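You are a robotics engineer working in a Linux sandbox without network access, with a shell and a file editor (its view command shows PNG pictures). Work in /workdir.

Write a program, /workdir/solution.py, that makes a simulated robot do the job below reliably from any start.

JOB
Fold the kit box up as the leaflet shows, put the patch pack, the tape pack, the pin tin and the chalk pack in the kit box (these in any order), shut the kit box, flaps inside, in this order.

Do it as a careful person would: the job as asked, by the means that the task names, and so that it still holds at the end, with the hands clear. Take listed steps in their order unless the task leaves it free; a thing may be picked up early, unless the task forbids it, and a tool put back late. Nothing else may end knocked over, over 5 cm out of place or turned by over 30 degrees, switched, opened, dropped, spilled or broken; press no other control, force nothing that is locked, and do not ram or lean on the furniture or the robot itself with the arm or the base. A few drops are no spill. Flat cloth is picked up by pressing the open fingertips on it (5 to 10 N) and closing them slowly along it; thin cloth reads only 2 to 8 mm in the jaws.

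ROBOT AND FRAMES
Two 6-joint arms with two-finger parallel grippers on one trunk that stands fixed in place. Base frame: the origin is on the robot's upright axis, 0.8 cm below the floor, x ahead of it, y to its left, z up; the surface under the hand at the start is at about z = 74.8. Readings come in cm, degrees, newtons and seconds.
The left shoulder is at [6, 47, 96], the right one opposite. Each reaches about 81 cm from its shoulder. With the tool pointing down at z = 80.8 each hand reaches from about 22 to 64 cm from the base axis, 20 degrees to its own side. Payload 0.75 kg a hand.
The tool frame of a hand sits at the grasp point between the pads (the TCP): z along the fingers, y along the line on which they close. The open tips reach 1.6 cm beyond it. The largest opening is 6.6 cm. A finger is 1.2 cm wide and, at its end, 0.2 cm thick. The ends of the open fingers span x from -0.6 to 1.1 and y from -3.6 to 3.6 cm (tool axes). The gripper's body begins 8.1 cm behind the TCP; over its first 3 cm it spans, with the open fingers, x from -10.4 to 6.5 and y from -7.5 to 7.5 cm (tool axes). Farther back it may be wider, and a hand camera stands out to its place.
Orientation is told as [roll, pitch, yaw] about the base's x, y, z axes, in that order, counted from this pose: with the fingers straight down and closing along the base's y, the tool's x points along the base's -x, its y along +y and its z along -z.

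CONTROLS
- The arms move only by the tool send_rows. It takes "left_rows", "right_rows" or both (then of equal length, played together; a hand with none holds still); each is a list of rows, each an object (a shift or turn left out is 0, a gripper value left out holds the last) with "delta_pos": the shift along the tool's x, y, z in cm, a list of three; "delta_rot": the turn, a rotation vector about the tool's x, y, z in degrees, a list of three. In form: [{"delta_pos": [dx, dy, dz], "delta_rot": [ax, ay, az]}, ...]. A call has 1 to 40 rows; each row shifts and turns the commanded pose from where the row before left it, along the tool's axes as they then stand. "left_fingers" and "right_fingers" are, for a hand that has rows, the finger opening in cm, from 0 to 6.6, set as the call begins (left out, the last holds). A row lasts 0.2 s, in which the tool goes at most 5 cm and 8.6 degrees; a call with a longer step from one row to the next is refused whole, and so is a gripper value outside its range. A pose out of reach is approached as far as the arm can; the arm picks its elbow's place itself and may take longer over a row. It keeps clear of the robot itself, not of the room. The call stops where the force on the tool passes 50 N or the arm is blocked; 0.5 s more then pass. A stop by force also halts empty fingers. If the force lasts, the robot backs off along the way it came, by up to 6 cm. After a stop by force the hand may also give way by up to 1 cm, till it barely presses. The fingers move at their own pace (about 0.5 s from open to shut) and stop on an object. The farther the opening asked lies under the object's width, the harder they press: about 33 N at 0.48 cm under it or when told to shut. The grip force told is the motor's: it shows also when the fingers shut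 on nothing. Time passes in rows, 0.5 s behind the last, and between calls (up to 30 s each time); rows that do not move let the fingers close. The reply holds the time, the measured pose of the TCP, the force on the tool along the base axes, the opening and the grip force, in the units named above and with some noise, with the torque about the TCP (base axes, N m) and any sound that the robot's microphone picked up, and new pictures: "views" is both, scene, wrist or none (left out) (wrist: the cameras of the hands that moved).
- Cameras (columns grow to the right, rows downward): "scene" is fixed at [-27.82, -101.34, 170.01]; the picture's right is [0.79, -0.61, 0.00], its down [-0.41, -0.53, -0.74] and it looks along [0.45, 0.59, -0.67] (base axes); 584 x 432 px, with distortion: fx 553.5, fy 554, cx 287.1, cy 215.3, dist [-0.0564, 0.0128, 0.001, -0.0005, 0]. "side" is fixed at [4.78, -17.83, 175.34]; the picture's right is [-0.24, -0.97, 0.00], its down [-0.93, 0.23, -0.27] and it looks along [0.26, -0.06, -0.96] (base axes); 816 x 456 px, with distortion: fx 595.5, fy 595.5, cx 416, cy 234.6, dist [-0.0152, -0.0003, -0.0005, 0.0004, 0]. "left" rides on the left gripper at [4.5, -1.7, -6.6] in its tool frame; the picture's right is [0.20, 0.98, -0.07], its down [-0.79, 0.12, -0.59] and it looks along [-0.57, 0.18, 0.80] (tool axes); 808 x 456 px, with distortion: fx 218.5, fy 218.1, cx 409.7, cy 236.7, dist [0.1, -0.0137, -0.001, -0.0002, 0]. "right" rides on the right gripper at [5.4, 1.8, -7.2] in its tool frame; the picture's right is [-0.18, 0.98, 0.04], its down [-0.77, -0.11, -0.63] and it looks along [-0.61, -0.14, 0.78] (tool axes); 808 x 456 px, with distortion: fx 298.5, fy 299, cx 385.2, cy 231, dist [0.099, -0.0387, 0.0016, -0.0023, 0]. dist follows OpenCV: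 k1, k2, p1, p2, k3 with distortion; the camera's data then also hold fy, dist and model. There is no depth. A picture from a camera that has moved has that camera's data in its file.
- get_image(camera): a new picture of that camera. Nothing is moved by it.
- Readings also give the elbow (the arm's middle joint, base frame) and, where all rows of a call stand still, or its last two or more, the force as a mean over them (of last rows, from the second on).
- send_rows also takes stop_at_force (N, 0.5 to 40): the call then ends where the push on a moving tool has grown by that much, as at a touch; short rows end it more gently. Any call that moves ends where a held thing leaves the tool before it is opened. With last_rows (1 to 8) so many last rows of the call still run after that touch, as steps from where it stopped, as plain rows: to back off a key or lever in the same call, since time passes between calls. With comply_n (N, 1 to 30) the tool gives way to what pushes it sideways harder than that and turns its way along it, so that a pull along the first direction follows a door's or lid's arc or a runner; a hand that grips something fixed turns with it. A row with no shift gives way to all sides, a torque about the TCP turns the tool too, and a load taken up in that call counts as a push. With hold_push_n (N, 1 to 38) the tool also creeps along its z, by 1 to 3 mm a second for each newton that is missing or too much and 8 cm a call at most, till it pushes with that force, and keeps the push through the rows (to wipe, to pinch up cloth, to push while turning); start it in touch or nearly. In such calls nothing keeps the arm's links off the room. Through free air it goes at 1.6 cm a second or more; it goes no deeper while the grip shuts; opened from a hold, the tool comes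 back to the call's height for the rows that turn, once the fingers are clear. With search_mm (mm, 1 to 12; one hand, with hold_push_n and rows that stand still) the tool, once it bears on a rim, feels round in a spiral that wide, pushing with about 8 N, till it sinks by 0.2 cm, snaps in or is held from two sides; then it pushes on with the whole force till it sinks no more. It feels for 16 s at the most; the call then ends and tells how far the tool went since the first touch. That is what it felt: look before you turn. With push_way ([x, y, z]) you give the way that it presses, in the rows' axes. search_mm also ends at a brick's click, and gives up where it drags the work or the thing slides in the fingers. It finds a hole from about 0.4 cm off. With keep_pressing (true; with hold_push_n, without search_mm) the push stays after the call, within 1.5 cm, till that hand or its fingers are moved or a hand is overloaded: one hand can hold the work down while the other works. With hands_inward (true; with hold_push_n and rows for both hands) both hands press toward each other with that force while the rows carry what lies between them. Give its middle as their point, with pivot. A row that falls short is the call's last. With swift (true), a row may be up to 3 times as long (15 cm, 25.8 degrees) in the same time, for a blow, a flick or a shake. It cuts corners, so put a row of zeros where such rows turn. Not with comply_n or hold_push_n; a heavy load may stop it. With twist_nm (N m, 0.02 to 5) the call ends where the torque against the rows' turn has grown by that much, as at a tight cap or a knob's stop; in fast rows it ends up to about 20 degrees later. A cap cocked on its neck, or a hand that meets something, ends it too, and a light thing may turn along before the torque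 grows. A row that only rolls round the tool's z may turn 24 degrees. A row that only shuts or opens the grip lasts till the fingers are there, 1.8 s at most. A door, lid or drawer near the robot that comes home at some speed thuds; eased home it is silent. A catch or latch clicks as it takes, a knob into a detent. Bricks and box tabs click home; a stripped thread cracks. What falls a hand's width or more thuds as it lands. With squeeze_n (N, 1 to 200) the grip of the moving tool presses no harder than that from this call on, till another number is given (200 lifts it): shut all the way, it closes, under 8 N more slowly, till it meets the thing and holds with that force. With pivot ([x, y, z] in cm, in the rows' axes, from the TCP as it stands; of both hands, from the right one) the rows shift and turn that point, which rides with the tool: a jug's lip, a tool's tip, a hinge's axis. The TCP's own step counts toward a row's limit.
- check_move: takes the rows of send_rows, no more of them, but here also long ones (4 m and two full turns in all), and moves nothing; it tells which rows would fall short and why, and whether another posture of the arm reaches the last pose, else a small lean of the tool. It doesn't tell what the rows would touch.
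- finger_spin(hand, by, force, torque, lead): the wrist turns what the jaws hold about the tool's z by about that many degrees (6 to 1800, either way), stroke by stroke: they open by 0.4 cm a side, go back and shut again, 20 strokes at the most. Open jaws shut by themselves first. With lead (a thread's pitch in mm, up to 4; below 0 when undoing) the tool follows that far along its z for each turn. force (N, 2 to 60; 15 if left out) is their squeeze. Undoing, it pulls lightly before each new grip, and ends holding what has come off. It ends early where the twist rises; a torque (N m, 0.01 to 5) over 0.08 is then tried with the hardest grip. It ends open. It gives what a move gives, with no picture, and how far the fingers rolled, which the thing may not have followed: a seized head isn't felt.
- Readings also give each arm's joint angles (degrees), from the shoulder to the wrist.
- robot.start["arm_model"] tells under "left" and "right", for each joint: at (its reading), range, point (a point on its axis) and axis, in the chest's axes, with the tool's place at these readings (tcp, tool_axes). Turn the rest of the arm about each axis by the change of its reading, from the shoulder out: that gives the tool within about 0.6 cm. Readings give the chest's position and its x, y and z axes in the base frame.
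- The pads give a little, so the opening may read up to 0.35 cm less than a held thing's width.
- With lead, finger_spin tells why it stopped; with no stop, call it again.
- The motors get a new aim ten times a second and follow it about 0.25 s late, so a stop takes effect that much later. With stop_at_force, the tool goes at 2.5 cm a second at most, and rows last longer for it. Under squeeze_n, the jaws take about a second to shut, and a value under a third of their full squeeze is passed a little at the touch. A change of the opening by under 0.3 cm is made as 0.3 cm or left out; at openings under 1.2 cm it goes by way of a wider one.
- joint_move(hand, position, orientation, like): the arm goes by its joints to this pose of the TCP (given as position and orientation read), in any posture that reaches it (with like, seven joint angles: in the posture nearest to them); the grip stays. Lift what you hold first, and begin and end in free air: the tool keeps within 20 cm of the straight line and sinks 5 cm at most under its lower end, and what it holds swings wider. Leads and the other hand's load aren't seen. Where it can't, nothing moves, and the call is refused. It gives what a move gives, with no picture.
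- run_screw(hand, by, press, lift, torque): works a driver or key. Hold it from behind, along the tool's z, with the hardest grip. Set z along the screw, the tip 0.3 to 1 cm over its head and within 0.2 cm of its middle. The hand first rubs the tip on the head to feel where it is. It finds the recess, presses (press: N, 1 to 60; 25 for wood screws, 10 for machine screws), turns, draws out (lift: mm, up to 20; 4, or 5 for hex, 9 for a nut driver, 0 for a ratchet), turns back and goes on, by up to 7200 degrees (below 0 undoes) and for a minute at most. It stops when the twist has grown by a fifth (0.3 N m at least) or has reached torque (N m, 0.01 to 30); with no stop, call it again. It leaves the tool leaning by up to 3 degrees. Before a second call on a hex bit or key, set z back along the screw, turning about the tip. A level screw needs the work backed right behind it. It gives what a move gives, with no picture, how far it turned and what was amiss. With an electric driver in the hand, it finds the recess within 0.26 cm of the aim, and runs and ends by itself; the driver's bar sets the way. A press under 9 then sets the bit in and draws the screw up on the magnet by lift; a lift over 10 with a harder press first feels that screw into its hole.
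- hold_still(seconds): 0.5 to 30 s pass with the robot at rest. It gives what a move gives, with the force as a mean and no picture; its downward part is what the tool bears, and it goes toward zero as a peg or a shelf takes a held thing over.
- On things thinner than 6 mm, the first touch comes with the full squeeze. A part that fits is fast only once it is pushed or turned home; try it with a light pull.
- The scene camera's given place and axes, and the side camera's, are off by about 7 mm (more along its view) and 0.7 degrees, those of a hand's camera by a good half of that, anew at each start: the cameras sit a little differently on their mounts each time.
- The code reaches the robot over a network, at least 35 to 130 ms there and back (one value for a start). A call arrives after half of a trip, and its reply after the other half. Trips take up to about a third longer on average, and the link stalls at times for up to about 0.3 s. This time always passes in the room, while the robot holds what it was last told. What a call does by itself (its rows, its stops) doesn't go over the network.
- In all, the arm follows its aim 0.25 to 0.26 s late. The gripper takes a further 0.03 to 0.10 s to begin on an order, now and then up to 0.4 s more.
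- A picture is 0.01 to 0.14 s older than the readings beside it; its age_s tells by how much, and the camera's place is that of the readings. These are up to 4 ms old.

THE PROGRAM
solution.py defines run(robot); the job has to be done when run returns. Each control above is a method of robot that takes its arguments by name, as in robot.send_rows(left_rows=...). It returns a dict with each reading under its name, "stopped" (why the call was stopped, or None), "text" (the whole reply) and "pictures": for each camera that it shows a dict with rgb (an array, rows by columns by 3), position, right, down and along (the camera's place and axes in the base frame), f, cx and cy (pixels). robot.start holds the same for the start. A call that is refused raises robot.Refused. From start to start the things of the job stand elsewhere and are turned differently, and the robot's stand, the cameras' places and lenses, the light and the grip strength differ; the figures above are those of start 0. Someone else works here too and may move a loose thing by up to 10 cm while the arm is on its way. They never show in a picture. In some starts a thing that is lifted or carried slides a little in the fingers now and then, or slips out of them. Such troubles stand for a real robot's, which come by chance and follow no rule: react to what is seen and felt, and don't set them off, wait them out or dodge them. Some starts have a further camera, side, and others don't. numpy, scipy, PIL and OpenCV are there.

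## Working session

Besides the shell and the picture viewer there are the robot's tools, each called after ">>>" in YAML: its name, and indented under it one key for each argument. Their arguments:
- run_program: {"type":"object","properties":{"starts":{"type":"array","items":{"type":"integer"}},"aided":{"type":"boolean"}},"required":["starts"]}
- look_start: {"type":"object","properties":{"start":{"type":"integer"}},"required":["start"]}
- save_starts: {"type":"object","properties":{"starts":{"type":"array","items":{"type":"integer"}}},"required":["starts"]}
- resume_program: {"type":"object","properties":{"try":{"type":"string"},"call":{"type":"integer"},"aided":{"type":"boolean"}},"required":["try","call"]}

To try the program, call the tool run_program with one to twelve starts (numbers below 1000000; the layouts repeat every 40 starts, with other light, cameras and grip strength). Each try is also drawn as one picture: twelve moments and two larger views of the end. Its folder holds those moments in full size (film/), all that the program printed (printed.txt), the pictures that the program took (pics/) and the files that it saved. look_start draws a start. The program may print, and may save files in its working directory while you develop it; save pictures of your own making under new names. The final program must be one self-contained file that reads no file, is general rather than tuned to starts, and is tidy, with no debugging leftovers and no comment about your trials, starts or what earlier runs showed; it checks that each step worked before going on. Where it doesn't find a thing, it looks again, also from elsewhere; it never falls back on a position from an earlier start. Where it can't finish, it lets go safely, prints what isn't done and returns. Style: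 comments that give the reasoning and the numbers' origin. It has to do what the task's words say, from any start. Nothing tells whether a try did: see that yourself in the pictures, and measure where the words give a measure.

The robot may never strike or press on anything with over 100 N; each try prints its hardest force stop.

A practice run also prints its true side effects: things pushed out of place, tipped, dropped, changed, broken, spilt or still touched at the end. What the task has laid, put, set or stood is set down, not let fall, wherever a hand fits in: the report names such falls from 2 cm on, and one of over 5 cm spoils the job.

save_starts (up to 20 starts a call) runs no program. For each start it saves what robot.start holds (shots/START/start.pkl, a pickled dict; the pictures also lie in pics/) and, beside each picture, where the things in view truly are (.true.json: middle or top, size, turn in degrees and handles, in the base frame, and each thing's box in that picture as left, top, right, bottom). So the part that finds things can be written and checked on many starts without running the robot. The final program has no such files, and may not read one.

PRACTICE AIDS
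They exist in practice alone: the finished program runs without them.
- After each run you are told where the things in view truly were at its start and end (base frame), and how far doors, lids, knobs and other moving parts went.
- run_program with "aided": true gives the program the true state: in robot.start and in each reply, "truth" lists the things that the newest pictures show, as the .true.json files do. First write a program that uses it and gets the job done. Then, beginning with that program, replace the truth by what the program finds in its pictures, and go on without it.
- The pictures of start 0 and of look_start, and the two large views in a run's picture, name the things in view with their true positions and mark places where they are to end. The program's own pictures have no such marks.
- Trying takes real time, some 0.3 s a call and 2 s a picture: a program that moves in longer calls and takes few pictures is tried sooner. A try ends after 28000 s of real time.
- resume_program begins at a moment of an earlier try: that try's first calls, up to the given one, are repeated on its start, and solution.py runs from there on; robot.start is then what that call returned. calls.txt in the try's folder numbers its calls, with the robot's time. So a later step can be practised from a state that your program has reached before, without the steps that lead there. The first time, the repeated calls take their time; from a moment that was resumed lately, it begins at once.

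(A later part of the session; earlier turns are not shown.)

>>> run_program:
  starts: [132,134,135,136,138,139,140,142]
  aided: true

```text
start 132: the program ran to its end; ended at 2062 s after 1384 calls; force stops 0; side effects: none; picture: runs/060_start132/film.png
truly, at the start (base frame, cm): kit box middle [28.0, -21.8, 74.5], turned 164.0 degrees; patch pack middle [40.2, 22.3, 75.4], turned -84.0 degrees; kit box inside top [28.0, -21.9, 74.6], turned 164.0 degrees; tape pack middle [44.9, -2.0, 75.3], turned 87.0 degrees; pin tin middle [39.5, 7.2, 75.3], turned -121.0 degrees; chalk pack middle [32.8, 17.4, 75.3], turned -164.0 degrees; kit box left side middle [38.9, -24.8, 74.5], turned to -0.0 degrees (shut 90.0, open 0.0); kit box inner wall middle [32.6, -5.6, 74.5], turned to -0.0 degrees (shut 90.0, open 0.0); kit box left front ear middle [41.8, -14.5, 74.5], turned to -0.0 degrees (shut 90.0, open 0.0); kit box front wall middle [31.0, -11.3, 74.5], turned to -0.0 degrees (shut 90.0, open 0.0); side wall middle [45.3, 29.2, 80.0], turned -101.0 degrees; kit box left back ear middle [36.0, -35.2, 74.5], turned to 0.0 degrees (shut 90.0, open 0.0); kit box wall top middle [31.8, -8.5, 74.5], turned to -0.0 degrees (shut 90.0, open 0.0); kit box back wall middle [25.1, -32.2, 74.5], turned to -0.0 degrees (shut 90.0, open 0.0); leaflet middle [58.7, -31.5, 87.6], turned -100.0 degrees; kit box right side middle [17.1, -18.7, 74.5], turned to -0.0 degrees (shut 90.0, open 0.0)
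truly, at the end (base frame, cm): patch pack middle [40.1, 44.4, 75.4], turned -151.0 degrees; tape pack middle [31.9, 29.8, 75.3], turned -120.0 degrees; pin tin middle [34.7, 40.6, 75.3], turned -39.0 degrees; chalk pack middle [32.5, 18.0, 76.2], turned -180.0 degrees; rod collar middle [32.7, 47.0, 74.8], turned 137.0 degrees; side wall middle [46.4, 34.6, 80.0], turned -101.0 degrees; side wall middle [45.3, 29.2, 80.0], turned -101.0 degrees; slotted block middle [45.9, 31.9, 75.4], turned -101.0 degrees; reel rod middle [51.3, 46.2, 81.4], turned 63.0 degrees; rod collar middle [39.9, 53.0, 74.8], turned 93.0 degrees; reel rod middle [59.5, 42.1, 81.4], turned 63.0 degrees; leaflet middle [60.9, -32.2, 87.6], turned -102.0 degrees; rod block middle [55.4, 44.2, 75.8], turned -117.0 degrees
truly, parts that move: kit box left side turns from 90 (shut) to 0 (open) degrees: -0 at the start, -0 to 142.6 on the way, 87.9 at the end; kit box inner wall turns from 90 (shut) to 0 (open) degrees: -0 at the start, -0.1 to 135.2 on the way, 89.5 at the end; kit box left front ear turns from 90 (shut) to 0 (open) degrees: -0 at the start, -17.7 to 158.9 on the way, 89.1 at the end; kit box front wall turns from 90 (shut) to 0 (open) degrees: -0 at the start, -0.1 to 95.7 on the way, 84 at the end; kit box left back ear turns from 90 (shut) to 0 (open) degrees: 0 at the start, -17.6 to 158.2 on the way, 93.2 at the end; kit box wall top turns from 90 (shut) to 0 (open) degrees: -0 at the start, -0.1 to 71.1 on the way, 41.3 at the end; kit box back wall turns from 90 (shut) to 0 (open) degrees: -0 at the start, -1.5 to 2.1 on the way, 0.5 at the end; kit box right side turns from 90 (shut) to 0 (open) degrees: -0 at the start, -0 to 140.7 on the way, 87.9 at the end
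Stopped: the box is not to be made out in the pictures. Not done: locking the front wall; folding up the near wing; folding up the
sim 2062 real 2139

start 134: the program ran to its end; ended at 3024 s after 2071 calls; force stops 0; side effects: none; picture: runs/060_start134/film.png
truly, at the start (base frame, cm): kit box middle [47.5, -18.8, 73.6], turned -173.0 degrees; patch pack middle [35.5, 18.1, 74.4], turned 99.0 degrees; kit box inside top [47.5, -18.9, 73.7], turned -173.0 degrees; tape pack middle [46.5, 9.6, 74.4], turned -58.0 degrees; pin tin middle [46.1, 23.5, 74.4], turned 120.0 degrees; chalk pack middle [57.6, 14.5, 74.5], turned 178.0 degrees; kit box right front ear middle [35.0, -9.4, 73.6], turned to -0.0 degrees (shut 90.0, open 0.0); kit box right side middle [36.2, -20.1, 73.6], turned to -0.0 degrees (shut 90.0, open 0.0); kit box front wall middle [46.2, -8.0, 73.6], turned to -0.0 degrees (shut 90.0, open 0.0); kit box wall top middle [45.8, -5.0, 73.6], turned to -0.0 degrees (shut 90.0, open 0.0); kit box inner wall middle [45.5, -2.1, 73.6], turned to -0.0 degrees (shut 90.0, open 0.0); kit box right back ear middle [37.5, -30.8, 73.6], turned to 0.0 degrees (shut 90.0, open 0.0); kit box back wall middle [48.7, -29.5, 73.6], turned to -0.0 degrees (shut 90.0, open 0.0); kit box left front ear middle [57.4, -6.8, 73.6], turned to -0.0 degrees (shut 90.0, open 0.0); kit box left side middle [58.7, -17.4, 73.6], turned to -0.0 degrees (shut 90.0, open 0.0); side wall middle [45.4, 30.9, 79.5], turned -92.0 degrees
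truly, at the end (base frame, cm): kit box middle [44.2, 6.1, 73.6], turned 144.0 degrees; patch pack middle [39.7, 5.7, 74.7], turned 141.0 degrees; kit box inside top [44.1, 6.0, 73.7], turned 144.0 degrees; tape pack middle [43.5, 9.7, 74.7], turned 142.0 degrees; pin tin middle [48.5, 5.8, 74.7], turned 160.0 degrees; chalk pack middle [44.7, 1.6, 74.8], turned 143.0 degrees; side wall middle [45.6, 36.9, 79.5], turned -92.0 degrees; reel rod middle [42.8, 50.1, 80.3], turned 81.0 degrees; side wall middle [45.4, 30.9, 79.5], turned -92.0 degrees; rod collar middle [33.0, 48.2, 73.9], turned 127.0 degrees; slotted block middle [45.5, 33.9, 74.6], turned -92.0 degrees; rod collar middle [31.7, 55.3, 73.9], turned 72.0 degrees; reel rod middle [51.6, 48.7, 80.3], turned 81.0 degrees; rod block middle [47.2, 49.4, 74.8], turned -99.0 degrees; kit box lid flap middle [35.0, -6.2, 89.9], turned to 96.7 degrees (shut 90.0, open 0.0); kit box right side middle [37.2, 11.3, 76.3], turned to 89.9 degrees (shut 90.0, open 0.0)
truly, parts that move: kit box right front ear turns from 90 (shut) to 0 (open) degrees: -0 at the start, -14.3 to 159.6 on the way, 89.6 at the end; kit box right side turns from 90 (shut) to 0 (open) degrees: -0 at the start, -0 to 141.5 on the way, 89.9 at the end; kit box front wall turns from 90 (shut) to 0 (open) degrees: -0 at the start, -0.1 to 90.5 on the way, 89.7 at the end; kit box wall top turns from 90 (shut) to 0 (open) degrees: -0 at the start, -0.2 to 80.5 on the way, 75.6 at the end; kit box inner wall turns from 90 (shut) to 0 (open) degrees: -0 at the start, -0 to 133.8 on the way, 103.4 at the end; kit box right back ear turns from 90 (shut) to 0 (open) degrees: 0 at the start, -14.3 to 158.6 on the way, 94.6 at the end; kit box back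 wall turns from 90 (shut) to 0 (open) degrees: -0 at the start, -0.9 to 66.4 on the way, 13.1 at the end; kit box left front ear turns from 90 (shut) to 0 (open) degrees: -0 at the start, -11.6 to 155.6 on the way, 89.6 at the end
Stopped: bringing the lid's wings inside did not succeed. Not done: bringing the lid's wings inside; shutting the lid.
sim 3023 real 2938

start 135: the program ran to its end; ended at 1610 s after 1066 calls; force stops 1, the hardest at 50 N; side effects: kit box is still touched; kit box back is still touched; kit box lid is still touched; kit box left dust is still touched; picture: runs/060_start135/film.png
truly, at the start (base frame, cm): kit box middle [34.8, -26.0, 74.6], turned 172.0 degrees; patch pack middle [37.2, 22.2, 75.5], turned 22.0 degrees; kit box inside top [34.7, -26.1, 74.7], turned 172.0 degrees; tape pack middle [36.3, 0.6, 75.3], turned 25.0 degrees; pin tin middle [54.2, 9.2, 75.4], turned -153.0 degrees; chalk pack middle [46.0, 3.3, 75.4], turned 138.0 degrees; side wall middle [51.5, 22.1, 80.7], turned -130.0 degrees; leaflet middle [64.1, -32.0, 87.7], turned -103.0 degrees; kit box left back ear middle [44.4, -38.2, 74.6], turned to 0.0 degrees (shut 90.0, open 0.0); side wall middle [55.5, 26.8, 80.7], turned -130.0 degrees; kit box left side middle [46.0, -27.6, 74.6], turned to -0.0 degrees (shut 90.0, open 0.0); slotted block middle [53.5, 24.4, 75.6], turned -130.0 degrees; kit box back wall middle [33.2, -36.7, 74.6], turned to -0.0 degrees (shut 90.0, open 0.0); kit box left lid wing middle [41.9, -48.7, 74.6], turned to 0.0 degrees (shut 90.0, open 0.0); kit box inner wall middle [37.1, -9.4, 74.6], turned to -0.0 degrees (shut 90.0, open 0.0); kit box left front ear middle [47.5, -16.9, 74.6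], turned to -0.0 degrees (shut 90.0, open 0.0)
truly, at the end (base frame, cm): kit box middle [1.4, -23.8, 83.4], turned -53.0 degrees; patch pack middle [37.2, 22.2, 75.5], turned 22.0 degrees; kit box inside top [1.6, -23.7, 83.6], turned -53.0 degrees; tape pack middle [44.0, 57.0, 75.3], turned 120.0 degrees; pin tin middle [40.7, 30.9, 75.4], turned -139.0 degrees; chalk pack middle [44.5, 38.6, 75.4], turned 119.0 degrees; kit box right side middle [6.7, -30.8, 86.1], turned to 89.2 degrees (shut 90.0, open 0.0); kit box right back ear middle [11.0, -23.8, 86.1], turned to 94.5 degrees (shut 90.0, open 0.0); kit box right lid wing middle [24.6, -18.8, 84.3], turned to 23.4 degrees (shut 90.0, open 0.0); rod collar middle [36.1, 37.5, 74.9], turned 53.0 degrees; reel rod middle [53.5, 39.6, 81.8], turned 78.0 degrees; rod collar middle [43.9, 48.9, 74.9], turned 39.0 degrees; kit box back wall middle [10.1, -17.3, 83.5], turned to 0.4 degrees (shut 90.0, open 0.0); kit box wall top middle [-4.8, -28.6, 88.8], turned to 87.8 degrees (shut 90.0, open 0.0); kit box lid middle [18.2, -11.0, 83.5], turned to -0.5 degrees (shut 90.0, open 0.0); side wall middle [51.5, 22.1, 80.7], turned -130.0 degrees
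truly, parts that move: kit box left back ear turns from 90 (shut) to 0 (open) degrees: 0 at the start, -16.3 to 160 on the way, 94.9 at the end; kit box left side turns from 90 (shut) to 0 (open) degrees: -0 at the start, -0 to 142.1 on the way, 89.2 at the end; kit box back wall turns from 90 (shut) to 0 (open) degrees: -0 at the start, -2.6 to 0.4 on the way, 0.4 at the end; kit box left lid wing turns from 90 (shut) to 0 (open) degrees: 0 at the start, 0 to 0.7 on the way, 0.7 at the end; kit box inner wall turns from 90 (shut) to 0 (open) degrees: -0 at the start, -0 to 128.5 on the way, 91.4 at the end; kit box left front ear turns from 90 (shut) to 0 (open) degrees: -0 at the start, -16.3 to 158.9 on the way, 89.6 at the end; kit box lid turns from 90 (shut) to 0 (open) degrees: 0 at the start, -4.6 to 0.2 on the way, -0.5 at the end; kit box front wall turns from 90 (shut) to 0 (open) degrees: -0 at the start, -0.3 to 96 on the way, 89.5 at the end
Stopped: the box is not to be made out in the pictures. Not done: folding up the near wing; folding up the far wing; folding up th
sim 1610 real 1639

start 136: the program ran to its end; ended at 2369 s after 1441 calls; force stops 0; side effects: kit box right side is still touched; kit box hangs over the edge; picture: runs/060_start136/film.png
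truly, at the start (base frame, cm): kit box middle [39.7, -24.1, 74.2], turned 161.0 degrees; patch pack middle [31.9, -0.3, 75.0], turned 6.0 degrees; kit box inside top [39.6, -24.3, 74.3], turned 161.0 degrees; tape pack middle [54.1, 15.1, 74.9], turned -68.0 degrees; pin tin middle [33.1, 12.0, 75.0], turned 61.0 degrees; chalk pack middle [47.9, 8.7, 74.9], turned 109.0 degrees; kit box right side middle [29.0, -20.5, 74.2], turned to -0.0 degrees (shut 90.0, open 0.0); kit box front wall middle [43.2, -13.9, 74.2], turned to -0.0 degrees (shut 90.0, open 0.0); kit box right front ear middle [32.5, -10.3, 74.2], turned to -0.0 degrees (shut 90.0, open 0.0); kit box back wall middle [36.2, -34.4, 74.2], turned to -0.0 degrees (shut 90.0, open 0.0); kit box right back ear middle [25.5, -30.7, 74.2], turned to 0.0 degrees (shut 90.0, open 0.0); side wall middle [48.5, 26.5, 80.1], turned -70.0 degrees; kit box wall top middle [44.2, -11.0, 74.2], turned to -0.0 degrees (shut 90.0, open 0.0); kit box left side middle [50.4, -27.8, 74.2], turned to -0.0 degrees (shut 90.0, open 0.0); kit box inner wall middle [45.1, -8.3, 74.2], turned to -0.0 degrees (shut 90.0, open 0.0); side wall middle [46.5, 32.1, 80.1], turned -70.0 degrees
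truly, at the end (base frame, cm): kit box middle [28.3, 33.5, 75.5], turned 178.0 degrees; patch pack middle [33.2, 23.0, 75.0], turned 149.0 degrees; kit box inside top [28.3, 33.4, 75.7], turned 178.0 degrees; tape pack middle [56.8, 18.0, 74.9], turned -30.0 degrees; pin tin middle [33.1, 56.3, 75.0], turned -132.0 degrees; chalk pack middle [33.0, 48.5, 74.9], turned -91.0 degrees; kit box inner wall middle [26.8, 42.8, 80.8], turned to 76.6 degrees (shut 90.0, open 0.0); kit box left side middle [36.0, 33.4, 80.9], turned to 81.8 degrees (shut 90.0, open 0.0); kit box left front ear middle [33.4, 41.4, 80.3], turned to 87.9 degrees (shut 90.0, open 0.0); kit box wall top middle [27.3, 45.2, 79.6], turned to 32.5 degrees (shut 90.0, open 0.0); kit box left back ear middle [32.9, 25.8, 80.5], turned to 93.9 degrees (shut 90.0, open 0.0); kit box front wall middle [28.0, 43.4, 77.3], turned to 50.2 degrees (shut 90.0, open 0.0); reel rod middle [42.1, 40.3, 81.1], turned 103.0 degrees; kit box right front ear middle [21.8, 41.7, 76.3], turned to 88.2 degrees (shut 90.0, open 0.0); kit box right back ear middle [21.3, 26.0, 76.5], turned to 91.7 degrees (shut 90.0, open 0.0); kit box right side middle [18.9, 33.8, 75.1], turned to 82.2 degrees (shut 90.0, open 0.0)
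truly, parts that move: kit box right side turns from 90 (shut) to 0 (open) degrees: -0 at the start, -0 to 137.5 on the way, 82.2 at the end; kit box front wall turns from 90 (shut) to 0 (open) degrees: -0 at the start, -3.1 to 91.3 on the way, 50.2 at the end; kit box right front ear turns from 90 (shut) to 0 (open) degrees: -0 at the start, -5.9 to 159.3 on the way, 88.2 at the end; kit box back wall turns from 90 (shut) to 0 (open) degrees: -0 at the start, -0.2 to 1.3 on the way, -0.1 at the end; kit box right back ear turns from 90 (shut) to 0 (open) degrees: 0 at the start, -5.9 to 155.8 on the way, 91.7 at the end; kit box wall top turns from 90 (shut) to 0 (open) degrees: -0 at the start, -5.4 to 59.9 on the way, 32.5 at the end; kit box left side turns from 90 (shut) to 0 (open) degrees: -0 at the start, -0 to 137.2 on the way, 81.8 at the end; kit box inner wall turns from 90 (shut) to 0 (open) degrees: -0 at the start, -0 to 128.3 on the way, 76.6 at the end
Stopped: the box is not to be made out in the pictures. Not done: locking the front wall; folding up the near wing; folding up the
sim 2369 real 2368

start 138: the program ran to its end; ended at 2732 s after 1958 calls; force stops 0; side effects: none; picture: runs/060_start138/film.png
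truly, at the start (base frame, cm): kit box middle [34.5, -20.9, 73.2], turned 154.0 degrees; patch pack middle [36.9, 8.1, 74.0], turned 61.0 degrees; kit box inside top [34.4, -21.0, 73.4], turned 154.0 degrees; tape pack middle [46.3, 2.1, 74.0], turned 46.0 degrees; pin tin middle [37.3, 26.7, 74.1], turned 65.0 degrees; chalk pack middle [51.7, 10.5, 74.1], turned 69.0 degrees; kit box front wall middle [39.2, -11.1, 73.2], turned to -0.0 degrees (shut 90.0, open 0.0); kit box right front ear middle [29.0, -6.2, 73.2], turned to -0.0 degrees (shut 90.0, open 0.0); kit box right side middle [24.3, -15.9, 73.2], turned to -0.0 degrees (shut 90.0, open 0.0); kit box wall top middle [40.5, -8.4, 73.2], turned to -0.0 degrees (shut 90.0, open 0.0); kit box inner wall middle [41.8, -5.8, 73.2], turned to -0.0 degrees (shut 90.0, open 0.0); kit box back wall middle [29.8, -30.6, 73.2], turned to -0.0 degrees (shut 90.0, open 0.0); kit box left front ear middle [49.4, -16.1, 73.2], turned to -0.0 degrees (shut 90.0, open 0.0); kit box left side middle [44.7, -25.8, 73.2], turned to -0.0 degrees (shut 90.0, open 0.0); kit box right back ear middle [19.7, -25.6, 73.2], turned to 0.0 degrees (shut 90.0, open 0.0); leaflet middle [61.1, -21.2, 86.3], turned -104.0 degrees
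truly, at the end (base frame, cm): kit box middle [39.4, 1.3, 73.2], turned 144.0 degrees; patch pack middle [35.5, 0.2, 74.3], turned -34.0 degrees; kit box inside top [39.3, 1.2, 73.4], turned 144.0 degrees; tape pack middle [39.2, 4.9, 74.3], turned -35.0 degrees; pin tin middle [44.6, 0.1, 74.4], turned 164.0 degrees; chalk pack middle [40.8, -4.1, 74.4], turned 54.0 degrees; rod collar middle [31.6, 43.2, 73.6], turned 35.0 degrees; reel rod middle [45.8, 45.5, 79.9], turned 76.0 degrees; kit box lid flap middle [31.4, -9.8, 91.9], turned to 101.3 degrees (shut 90.0, open 0.0); rod collar middle [33.9, 53.4, 73.6], turned 135.0 degrees; kit box left lid wing middle [39.7, -13.9, 85.2], turned to 63.2 degrees (shut 90.0, open 0.0); kit box lid middle [31.3, -10.0, 84.4], turned to 29.4 degrees (shut 90.0, open 0.0); reel rod middle [54.5, 43.3, 79.9], turned 76.0 degrees; rod block middle [50.1, 44.4, 74.4], turned -104.0 degrees; side wall middle [55.4, 31.8, 78.8], turned -94.0 degrees; side wall middle [55.0, 26.2, 78.8], turned -94.0 degrees
truly, parts that move: kit box front wall turns from 90 (shut) to 0 (open) degrees: -0 at the start, -1.6 to 91.4 on the way, 89.5 at the end; kit box right front ear turns from 90 (shut) to 0 (open) degrees: -0 at the start, -6.1 to 160.3 on the way, 89.6 at the end; kit box right side turns from 90 (shut) to 0 (open) degrees: -0 at the start, -0 to 137.6 on the way, 89.9 at the end; kit box wall top turns from 90 (shut) to 0 (open) degrees: -0 at the start, -3.4 to 88.7 on the way, 84.2 at the end; kit box inner wall turns from 90 (shut) to 0 (open) degrees: -0 at the start, -0 to 130.2 on the way, 95 at the end; kit box back wall turns from 90 (shut) to 0 (open) degrees: -0 at the start, -1.1 to 90.6 on the way, 45.4 at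 the end; kit box left front ear turns from 90 (shut) to 0 (open) degrees: -0 at the start, -7.8 to 157 on the way, 89.6 at the end; kit box left side turns from 90 (shut) to 0 (open) degrees: -0 at the start, -0 to 138.4 on the way, 89.6 at the end
Stopped: bringing the lid's wings inside did not succeed. Not done: bringing the lid's wings inside; shutting the lid.
sim 2731 real 2661

start 139: the program ran to its end; ended at 80 s after 38 calls; force stops 0; side effects: none; picture: runs/060_start139/film.png
truly, at the start (base frame, cm): kit box middle [35.6, -14.2, 74.2], turned 165.0 degrees; patch pack middle [47.4, 33.1, 75.0], turned 114.0 degrees; kit box inside top [35.6, -14.4, 74.3], turned 165.0 degrees; tape pack middle [58.4, 13.5, 74.9], turned 92.0 degrees; pin tin middle [33.9, 19.2, 75.1], turned -66.0 degrees; chalk pack middle [47.8, 23.6, 75.0], turned 128.0 degrees; kit box front wall middle [38.5, -3.8, 74.2], turned to -0.0 degrees (shut 90.0, open 0.0); kit box wall top middle [39.3, -0.9, 74.2], turned to -0.0 degrees (shut 90.0, open 0.0); kit box right front ear middle [27.6, -0.9, 74.2], turned to -0.0 degrees (shut 90.0, open 0.0); kit box right side middle [24.7, -11.2, 74.2], turned to -0.0 degrees (shut 90.0, open 0.0); kit box inner wall middle [40.1, 1.9, 74.2], turned to -0.0 degrees (shut 90.0, open 0.0); kit box left front ear middle [49.4, -6.9, 74.2], turned to -0.0 degrees (shut 90.0, open 0.0); kit box left side middle [46.5, -17.2, 74.2], turned to -0.0 degrees (shut 90.0, open 0.0); kit box back wall middle [32.8, -24.7, 74.2], turned to -0.0 degrees (shut 90.0, open 0.0); kit box right back ear middle [21.9, -21.6, 74.2], turned to 0.0 degrees (shut 90.0, open 0.0); kit box left back ear middle [43.7, -27.6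, 74.2], turned to 0.0 degrees (shut 90.0, open 0.0)
truly, at the end (base frame, cm): kit box middle [35.6, -14.2, 74.2], turned 165.0 degrees; patch pack middle [47.4, 33.1, 75.0], turned 114.0 degrees; kit box inside top [35.6, -14.4, 74.3], turned 165.0 degrees; tape pack middle [58.4, 13.5, 74.9], turned 92.0 degrees; pin tin middle [33.9, 19.2, 75.1], turned -66.0 degrees; chalk pack middle [47.8, 23.6, 75.0], turned 128.0 degrees; kit box lid flap middle [27.4, -44.1, 74.2], turned to 0.0 degrees (shut 90.0, open 0.0); kit box lid middle [30.0, -34.6, 74.2], turned to -0.0 degrees (shut 90.0, open 0.0); kit box right lid wing middle [20.1, -32.2, 74.2], turned to 0.0 degrees (shut 90.0, open 0.0); kit box left lid wing middle [39.8, -37.7, 74.2], turned to 0.0 degrees (shut 90.0, open 0.0); rod collar middle [37.0, 50.4, 74.5], turned 86.0 degrees; kit box back wall middle [32.8, -24.7, 74.2], turned to -0.0 degrees (shut 90.0, open 0.0); side wall middle [51.7, 42.0, 80.0], turned -96.0 degrees; kit box right back ear middle [21.9, -21.6, 74.2], turned to 0.0 degrees (shut 90.0, open 0.0); kit box left back ear middle [43.7, -27.6, 74.2], turned to 0.0 degrees (shut 90.0, open 0.0); side wall middle [52.3, 47.8, 80.0], turned -96.0 degrees
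truly, parts that move: kit box front wall turns from 90 (shut) to 0 (open) degrees: -0 at the start, -0 to -0 on the way, -0 at the end; kit box wall top turns from 90 (shut) to 0 (open) degrees: -0 at the start, -0 to -0 on the way, -0 at the end; kit box right front ear turns from 90 (shut) to 0 (open) degrees: -0 at the start, -0 to -0 on the way, -0 at the end; kit box right side turns from 90 (shut) to 0 (open) degrees: -0 at the start, -0 to -0 on the way, -0 at the end; kit box inner wall turns from 90 (shut) to 0 (open) degrees: -0 at the start, -0 to -0 on the way, -0 at the end; kit box left front ear turns from 90 (shut) to 0 (open) degrees: -0 at the start, -0 to -0 on the way, -0 at the end; kit box left side turns from 90 (shut) to 0 (open) degrees: -0 at the start, -0 to -0 on the way, -0 at the end; kit box back wall turns from 90 (shut) to 0 (open) degrees: -0 at the start, -0 to -0 on the way, -0 at the end
Stopped: a move fell short. Not done: folding up the far side; folding up the near side; folding up the inner; turning in the far 
sim 79 real 58

start 140: the program ran to its end; ended at 83 s after 38 calls; force stops 0; side effects: none; picture: runs/060_start140/film.png
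truly, at the start (base frame, cm): kit box middle [36.0, -23.6, 73.4], turned -175.0 degrees; patch pack middle [34.7, 16.8, 74.3], turned -60.0 degrees; kit box inside top [36.0, -23.7, 73.5], turned -175.0 degrees; tape pack middle [55.1, 3.7, 74.2], turned -62.0 degrees; pin tin middle [30.2, 7.8, 74.2], turned 109.0 degrees; chalk pack middle [26.6, 1.3, 74.2], turned 166.0 degrees; side wall middle [46.8, 24.8, 79.1], turned -112.0 degrees; kit box front wall middle [35.0, -12.8, 73.4], turned to -0.0 degrees (shut 90.0, open 0.0); kit box wall top middle [34.7, -9.8, 73.4], turned to -0.0 degrees (shut 90.0, open 0.0); kit box left side middle [47.3, -22.5, 73.4], turned to -0.0 degrees (shut 90.0, open 0.0); kit box inner wall middle [34.5, -6.9, 73.4], turned to -0.0 degrees (shut 90.0, open 0.0); kit box right side middle [24.7, -24.6, 73.4], turned to -0.0 degrees (shut 90.0, open 0.0); kit box left front ear middle [46.3, -11.8, 73.4], turned to -0.0 degrees (shut 90.0, open 0.0); kit box right front ear middle [23.8, -13.9, 73.4], turned to -0.0 degrees (shut 90.0, open 0.0); kit box back wall middle [37.0, -34.3, 73.4], turned to -0.0 degrees (shut 90.0, open 0.0); side wall middle [48.9, 30.1, 79.1], turned -112.0 degrees
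truly, at the end (base frame, cm): kit box middle [36.0, -23.6, 73.4], turned -175.0 degrees; patch pack middle [34.7, 16.8, 74.3], turned -60.0 degrees; kit box inside top [36.0, -23.7, 73.5], turned -175.0 degrees; tape pack middle [55.1, 3.7, 74.2], turned -62.0 degrees; pin tin middle [30.2, 7.8, 74.2], turned 109.0 degrees; chalk pack middle [26.6, 1.3, 74.2], turned 166.0 degrees; reel rod middle [37.3, 43.0, 80.7], turned 86.0 degrees; rod collar middle [25.2, 40.0, 73.8], turned 31.0 degrees; kit box right lid wing middle [27.8, -45.9, 73.4], turned to 0.0 degrees (shut 90.0, open 0.0); kit box right back ear middle [25.7, -35.3, 73.4], turned to 0.0 degrees (shut 90.0, open 0.0); reel rod middle [47.0, 42.2, 80.7], turned 86.0 degrees; rod collar middle [28.5, 48.9, 73.8], turned 61.0 degrees; kit box lid middle [37.9, -44.6, 73.4], turned to 0.0 degrees (shut 90.0, open 0.0); kit box back wall middle [37.0, -34.3, 73.4], turned to -0.0 degrees (shut 90.0, open 0.0); rod block middle [42.1, 42.6, 74.7], turned -94.0 degrees; side wall middle [48.9, 30.1, 79.1], turned -112.0 degrees
truly, parts that move: kit box front wall turns from 90 (shut) to 0 (open) degrees: -0 at the start, -0 to -0 on the way, -0 at the end; kit box wall top turns from 90 (shut) to 0 (open) degrees: -0 at the start, -0 to -0 on the way, -0 at the end; kit box left side turns from 90 (shut) to 0 (open) degrees: -0 at the start, -0 to -0 on the way, -0 at the end; kit box inner wall turns from 90 (shut) to 0 (open) degrees: -0 at the start, -0 to -0 on the way, -0 at the end; kit box right side turns from 90 (shut) to 0 (open) degrees: -0 at the start, -0 to -0 on the way, -0 at the end; kit box left front ear turns from 90 (shut) to 0 (open) degrees: -0 at the start, -0 to -0 on the way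, -0 at the end; kit box right front ear turns from 90 (shut) to 0 (open) degrees: -0 at the start, -0 to -0 on the way, -0 at the end; kit box back wall turns from 90 (shut) to 0 (open) degrees: -0 at the start, -0 to -0 on the way, -0 at the end
Stopped: a move fell short. Not done: folding up the far side; folding up the near side; folding up the inner; turning in the far 
sim 82 real 61

start 142: the program ran to its end; ended at 3206 s after 2129 calls; force stops 0; side effects: none; picture: runs/060_start142/film.png
truly, at the start (base frame, cm): kit box middle [37.7, -16.9, 75.1], turned 170.0 degrees; patch pack middle [37.1, 25.0, 76.0], turned 106.0 degrees; kit box inside top [37.6, -17.1, 75.2], turned 170.0 degrees; tape pack middle [48.4, 15.9, 75.8], turned 171.0 degrees; pin tin middle [57.9, 13.4, 75.9], turned 175.0 degrees; chalk pack middle [52.3, 0.4, 75.9], turned 26.0 degrees; kit box right side middle [26.5, -15.0, 75.1], turned to -0.0 degrees (shut 90.0, open 0.0); kit box right back ear middle [24.7, -25.6, 75.1], turned to 0.0 degrees (shut 90.0, open 0.0); kit box back wall middle [35.9, -27.6, 75.1], turned to -0.0 degrees (shut 90.0, open 0.0); kit box right front ear middle [28.3, -4.4, 75.1], turned to -0.0 degrees (shut 90.0, open 0.0); kit box front wall middle [39.5, -6.2, 75.1], turned to -0.0 degrees (shut 90.0, open 0.0); kit box wall top middle [40.0, -3.3, 75.1], turned to -0.0 degrees (shut 90.0, open 0.0); kit box left side middle [48.8, -18.8, 75.1], turned to -0.0 degrees (shut 90.0, open 0.0); kit box inner wall middle [40.4, -0.4, 75.1], turned to -0.0 degrees (shut 90.0, open 0.0); kit box left back ear middle [47.0, -29.4, 75.1], turned to 0.0 degrees (shut 90.0, open 0.0); kit box left front ear middle [50.6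, -8.2, 75.1], turned to -0.0 degrees (shut 90.0, open 0.0)
truly, at the end (base frame, cm): kit box middle [40.0, 0.6, 75.1], turned 150.0 degrees; patch pack middle [35.6, -1.2, 76.3], turned 60.0 degrees; kit box inside top [39.9, 0.5, 75.2], turned 150.0 degrees; tape pack middle [39.0, 4.3, 76.1], turned -31.0 degrees; pin tin middle [45.0, 0.2, 76.2], turned -21.0 degrees; chalk pack middle [41.8, -4.1, 76.2], turned 151.0 degrees; kit box lid flap middle [33.5, -10.5, 94.3], turned to 91.4 degrees (shut 90.0, open 0.0); rod collar middle [41.2, 46.8, 75.4], turned 86.0 degrees; kit box left lid wing middle [41.9, -14.0, 87.1], turned to 65.0 degrees (shut 90.0, open 0.0); side wall middle [52.2, 33.0, 80.9], turned -135.0 degrees; kit box lid middle [33.2, -11.0, 86.4], turned to 31.2 degrees (shut 90.0, open 0.0); reel rod middle [54.2, 49.3, 81.9], turned 83.0 degrees; side wall middle [56.3, 37.2, 80.9], turned -135.0 degrees; rod collar middle [45.0, 57.3, 75.4], turned 51.0 degrees; slotted block middle [54.2, 35.1, 76.1], turned -135.0 degrees; kit box right lid wing middle [26.3, -4.9, 87.1], turned to 64.0 degrees (shut 90.0, open 0.0)
truly, parts that move: kit box right side turns from 90 (shut) to 0 (open) degrees: -0 at the start, -0 to 139.6 on the way, 89.8 at the end; kit box right back ear turns from 90 (shut) to 0 (open) degrees: 0 at the start, -10.2 to 156.7 on the way, 93.4 at the end; kit box back wall turns from 90 (shut) to 0 (open) degrees: -0 at the start, -1.9 to 90.5 on the way, 46.6 at the end; kit box right front ear turns from 90 (shut) to 0 (open) degrees: -0 at the start, -10.2 to 161.2 on the way, 89.6 at the end; kit box front wall turns from 90 (shut) to 0 (open) degrees: -0 at the start, -2 to 91.5 on the way, 89.5 at the end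; kit box wall top turns from 90 (shut) to 0 (open) degrees: -0 at the start, -3.7 to 91.3 on the way, 89.2 at the end; kit box left side turns from 90 (shut) to 0 (open) degrees: -0 at the start, -0 to 138.9 on the way, 90.3 at the end; kit box inner wall turns from 90 (shut) to 0 (open) degrees: -0 at the start, -0 to 140.3 on the way, 90.1 at the end
Stopped: bringing the lid's wings inside did not succeed. Not done: bringing the lid's wings inside; shutting the lid.
sim 3206 real 2991
```

```bash
cd /workdir && wc -l src/p*.py && cat dev/sm.sh dev/lg.sh && ls runs | tail -20
```

```text
   387 src/p1.py
   142 src/p2.py
    99 src/p3.py
   304 src/p4.py
   138 src/p5.py
   435 src/p6.py
   138 src/p7.py
   202 src/p8.py
   250 src/p9.py
  2095 total
# sh dev/sm.sh RUN ["from" ["to"]] -> log without the moves
sh /workdir/dev/lg.sh $1 "${2:- *[a-z]}" "${3:-zzz}" | grep -v -E '^[mw] [lr] \[' | sed 's/np.float64//g; s/array//g; s/folding up the //; s/turning in the //; s/ |$//; s/ | $//' | cut -c1-150
# sh dev/lg.sh RUN "from" "to"  -> compact log section
awk "/^$3/{if(p)exit} /^$2/{p=1} p" /workdir/runs/$1/log.txt | sed 's/^ *//; s/  */ /g; s/\[ /[/g; s/ \]/]/g; s/-0\.\([] ]\)/0\1/g; s/\.\([] ]\)/\1/g; s/\([^0-9]\)0\./\1./g' | cut -c1-170
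053_start124
053_start125
053_start126
053_start127
053_start129
053_start130
054_start130
055_start130
056_start130
057_start125
058_start125
059_start130
060_start132
060_start134
060_start135
060_start136
060_start138
060_start139
060_start140
060_start142
```

```bash
cd /workdir && cat src/p9.py
```

```text
# ---------------------------------------------------------------- the job

# The leaflet's order. The sides stop at 135 degrees and the inner wall at 125; the wings are
# left springy so that they will grip the side walls; the tuck flap has to end past square.
STEPS = [
    Crease("far side", 0, peak=137, least=74), Crease("near side", 0, peak=137, least=74),
    Crease("inner", 0, peak=130, least=67),
    Ear("far", "back"), Ear("near", "back"), Ear("far", "front"), Ear("near", "front"),
    LiftFront(), RollFront(),
    Crease("near wing", -22.7, peak=105, least=50), Crease("far wing", -22.7, peak=105, least=50),
    Crease("tuck", 0, peak=172, least=96), RaiseLid(),
    # Front row first: its things are held along Y, where the back row would be in the fingers' way.
    Pack("tape pack", (-2.75, 2.9, 0)), Pack("pin tin", (4.5, 2.6, 0)),
    Pack("patch pack", (-3.0, -3.0, 0)), Pack("chalk pack", (3.7, -3.3, 90)),
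    WingsIn(), Shut()]

# Fingertip x and y, tilt and heading of views that cover both arms' reach, from above the leaflet's top.
OVERVIEW = {"left": ((27, 5, 0, -10), (38, 12, 18, -20), (40, 30, 18, 0), (27, 33, 0, 10)),
            "right": ((27, -10, 0, 10), (38, -15, 18, 0), (40, -45, 12, -15), (27, -55, 0, -15), (27, -33, 0, 0))}


class Job:
    """Goes through the steps, with a look at the box after each."""

    def __init__(self, robot):
        self.drive, self.scene = Drive(robot), Scene()
        self.box, self.pilot = self.scene.box, Pilot(self.drive, self.scene)
        self.planner, self.doubted = None, None
        self.left_to_do, self.fetched = list(STEPS), []
        self.edge_squeeze = 11   # on a panel's edge; raised when the pads prove slippery

    # ---- what the steps are made of

    def move(self, hand, *poses, **options):
        self.drive.move(hand, *map(self.box.to_world, poses), **options)

    def approach(self, hand, pose, fingers, height=None):
        """Go above a pose, clear of the walls, and make sure that the box is still where it was."""
        above = shifted(pose, UP * (height or 9 - pose[0][2]))
        self.pilot.make_room(hand)
        view = self.pilot.view_from(hand, self.box.to_world(above), fingers)
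        self.pilot.at_work.add(hand)
        self.check_place(view)
        return view

    def check_place(self, view):
        """A close view can mislead: once a full look has borne the place out, it is not doubted again."""
        if self.doubted is None or norm(self.doubted[:2] - self.box.place[:2]) > 1.5:
            if seems_moved(view, self.box):
                self.doubted = self.box.place
                raise Setback("the box seems to have been moved")

    def press(self, hand, pose, fingers, newtons):
        self.approach(hand, pose, fingers)
        self.drive.press(hand, self.box.to_world(pose), newtons)

    def pinch(self, hand, pose, newtons):
        self.move(hand, shifted(pose, -pose[1][:, 2] * 4.5), pose)
        self.drive.settle(hand)
        self.drive.move(hand, fingers=0, squeeze_n=newtons, still=6)
        if self.drive.opening(hand) < 0.1:
            raise Setback(f"the {hand} hand shut on nothing")

    def let_go(self):
        """Open what grips and lift the working hands off; the one that pins the card comes last."""
        for hand in sorted(self.pilot.at_work, key=lambda h: self.drive.arms[h].force.any()):
            for _ in range(3):
                try:
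                    if self.drive.opening(hand) > 0.1 and self.drive.reply[hand + "_gripper_force"] > 3:
                        self.drive.move(hand, fingers=self.drive.opening(hand) + 2, still=2)
                    self.drive.rise(hand, max(2, self.box.table + 9 - self.drive.aim(hand)[0][2]))
                    break
                except Setback as setback:
                    print(f"  while letting go, {setback}")
        self.pilot.at_work.clear()

    # ---- looking

    def overview(self, shift=(0, 0, 0)):
        return [self.pilot.view_from(hand, (np.array([x, y, 110.0]) + shift, leaning(heading, tilt, heading)))
                for hand in HANDS for x, y, tilt, heading in OVERVIEW[hand]]

    def calibrated_views(self):
        """Find the blank and calibrate both arms on it; None if its outline does not fit them all."""
        for arm in self.drive.arms.values():
            arm.offset, arm.mount = np.zeros(6), camera_mount(self.drive.robot.start, arm.hand)
        self.scene.room, self.scene.things = None, {}
        views = self.overview()
        self.box.place = np.array([38.0, -15, 0])   # middle of the search: the right arm's half of the table
        search_place([view for view in views if view.arm.hand == "right"], self.box, 24, 60)
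        calibrate(views, self.box, self.drive.arms.values())
        self.scene.map(views)
        near = UP * np.array([[10], [17], [24]])
        for hand, y, count in (("right", -16, 3), ("right", 2, 7), ("left", 5, 8)):
            poses = self.pilot.viewpoints(hand, carried_by(self.box.pose(), EY * y)[0], near)
            views += [self.pilot.view_from(hand, pose) for pose in most_varied(hand, poses, count)]
        return views if calibrate(views, self.box, self.drive.arms.values()) > 0.55 else None

    def survey(self):
        """Calibrate, find the things, map the table and plan where to work."""
        views = self.calibrated_views() or self.calibrated_views()
        if not views:
            raise Setback("the flat blank was not found in the pictures")
        self.scene.find(views)
        for name in SIZES:
            if name not in self.scene.things:
                self.look_for(name)
        self.scene.map(views)
        # The blank is best moved by a standing wall: begin with the side that can be folded where it lies.
        self.left_to_do[:2] = sorted(STEPS[:2], key=lambda side: Options(
            self.scene.room, side.roles(self.box.angles), self.box.angles, side.peak).best(self.box.place)[1])
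        self.planner = Planner(self.scene, self.left_to_do)

    def views_of(self, target, hands, distance=27, slant=0):
        """A view of a point by each hand named, each from another side, and `slant` to 35 degrees more off plumb."""
        views, sights = [], []
        for hand in hands:
            arm = self.drive.arms[hand]
            above_fingertips = carried_by(arm.mount, np.array([0, -0.31, 1]) * distance)   # as the picture has it
            poses = self.pilot.viewpoints(hand, target, above_fingertips)
            if poses:
                ways = np.array([unit(target - point - axes @ arm.mount[0]) for point, axes in poses])
                costs = np.array([norm(inverse(hand, pose)[0] - arm.q) for pose in poses])
                off_plumb = np.degrees(np.arccos(-ways[:, 2]))
                costs += 0.14 * np.abs(off_plumb - np.clip(off_plumb, slant, slant + 35))
                costs += sum(15 * np.maximum(0, ways @ sight - cos(45)) for sight in sights)
                views.append(self.pilot.view_from(hand, poses[costs.argmin()]))
                sights.append(ways[costs.argmin()])
        return views

    def look(self, hands, scans=(), slant=0):
        """Measure the box again: its place, and the creases that may have been bent."""
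        box, cloud = self.box, folded_edges(self.box.angles)[0]
        panels = [name for scan in scans for name in scan] or ["floor"]
        middles = [cloud[EDGE_PANEL == list(PANELS).index(name)].mean(axis=0) for name in panels]
        target = carried_by(box.pose(), 0.75 * np.mean(middles, axis=0))[0]
        before, outcomes = (box.place, dict(box.angles)), []
        for cameras, distance, reaches, enough in (((list(hands) * 2)[:2], 27, [2.5], 0.45),
                                                   (("right", "left", "right"), 27, [2.5, 6, 13], 0.35),
                                                   (("left", "right", "left", "right"), 38, [6, 13, 20], 0.3)):
            views = self.views_of(target, cameras, distance, slant)
            for reach in reaches:
                box.place, box.angles = before[0], dict(before[1])
                outcomes.append((track(views, box, scans, reach) - reach / 200, box.place, box.angles))
            share, box.place, box.angles = max(outcomes, key=lambda outcome: outcome[0])
            if share > enough:
                return views
        box.place, box.angles = before
        raise Setback("the box is not to be made out in the pictures")

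    def look_for(self, name):
        """A thing is not where it was: look round that spot, then over the whole table."""
        last = self.scene.things.get(name)
        if last and self.scene.find(self.views_of(last.middle, HANDS), name, within=15):
            return
        if not any(self.scene.find(self.overview(shift), name) for shift in ((0, 0, 0), (2, 7, -3))):
            raise Setback(f"the {name} is nowhere to be seen")

    # ---- doing

    def clear_ground(self, step, places, lane):
        """Set aside what is in a step's way. Far things are fetched early, while no lid stands before them."""
        now, later = (self.planner.needed_ground(steps, places) for steps in ([step], self.left_to_do))
        for name, thing in sorted(self.scene.things.items(), key=lambda item: -item[1].middle[1]):
            in_the_way = (np.ptp(lane, axis=0).any() and self.planner.moving().covers(lane, thing).any()
                          or step.peak and self.planner.options[step].covers(places[:1], thing).any())
            if in_the_way or reach_down("left", thing.middle) < -1.5 and self.fetched.count(name) < 3:
                print(f"  setting the {name} aside")
                self.fetched.append(name)
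                try:
                    set_aside(self, name, now, later)
                except Setback as setback:
                    if in_the_way:
                        raise
                    print(f"  {setback}")
                self.let_go()

    def make_ready(self, step):
        """Bring the box to its place for a step."""
        places = self.planner.places(self.left_to_do)
        lane = np.linspace(self.box.place, places[0], 8)
        self.clear_ground(step, places, lane)
        if np.ptp(lane, axis=0).any():
            print(f"  moving the box to {places[0].tolist()}")
            (grip,), _ = self.planner.moving().best(lane)
            self.move_box(grip, lane)
            self.let_go()
            self.look([grip.hand])

    def move_box(self, grip, lane):
        hand, pose, drive = grip.hand, grip.poses[0], self.drive
        if grip.choice == "pinch":
            self.approach(hand, pose, 3.5)
            self.pinch(hand, pose, 25)
        else:
            self.press(hand, pose, OPEN, 14)
        path = []
        for self.box.place in lane:
            path.append(self.box.to_world(pose))
        if grip.choice == "pinch":   # 3 mm up, so that the soft arm never bears on the table
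            drive.move(hand, *[shifted(p, UP * 0.3) for p in path], path[-1], step=1, degrees=3)
            return
        for goal in path[1:]:        # friction holds the soft arm back; aim ahead by as much
            drive.keep_push(hand, 14)
            drive.move(hand, shifted(goal, (drive.aim(hand)[0] - drive.at(hand)[0]) * (1, 1, 0)), step=0.6)
        drive.move(hand, path[-1])

    def carry_out(self, step):
        """Repeat a step till a look shows it done; each extra round is judged a little more mildly."""
        self.doubted = None
        for attempt in range(step.rounds + 4):
            hands, went_well = HANDS, False
            try:
                self.make_ready(step)
                parts, _ = self.planner.options[step].best(self.box.place)
                hands = [part.hand for part in parts]
                step.run(self, *parts)
                went_well = True
            except Setback as setback:
                print(f"  {setback}")
            if went_well:
                self.box.angles.update(step.result)
            if self.pilot.at_work or not went_well:
                self.let_go()
                self.look(hands, step.scans, step.slant)
            if step.shortfall(self.scene) <= 2 * max(0, attempt + 1 - step.rounds) and (went_well or step.result):
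                return
        raise Setback(f"{step.name} did not succeed")

    def run(self):
        self.survey()
        while self.left_to_do:
            print(self.left_to_do[0].name)
            self.carry_out(self.left_to_do[0])
            self.left_to_do.pop(0)


def run(robot):
    job = Job(robot)
    try:
        job.run()
        print("The kit box is folded, packed and shut.")
    except Exception as trouble:   # whatever it is, the hands have to let go
        print(f"Stopped: {trouble}. Not done: {'; '.join(step.name for step in job.left_to_do)}.")
    job.let_go()
    for hand in HANDS:
        try:
            job.pilot.park(hand)
        except Setback as setback:
            print(f"The {hand} hand stays where it is: {setback}.")
```

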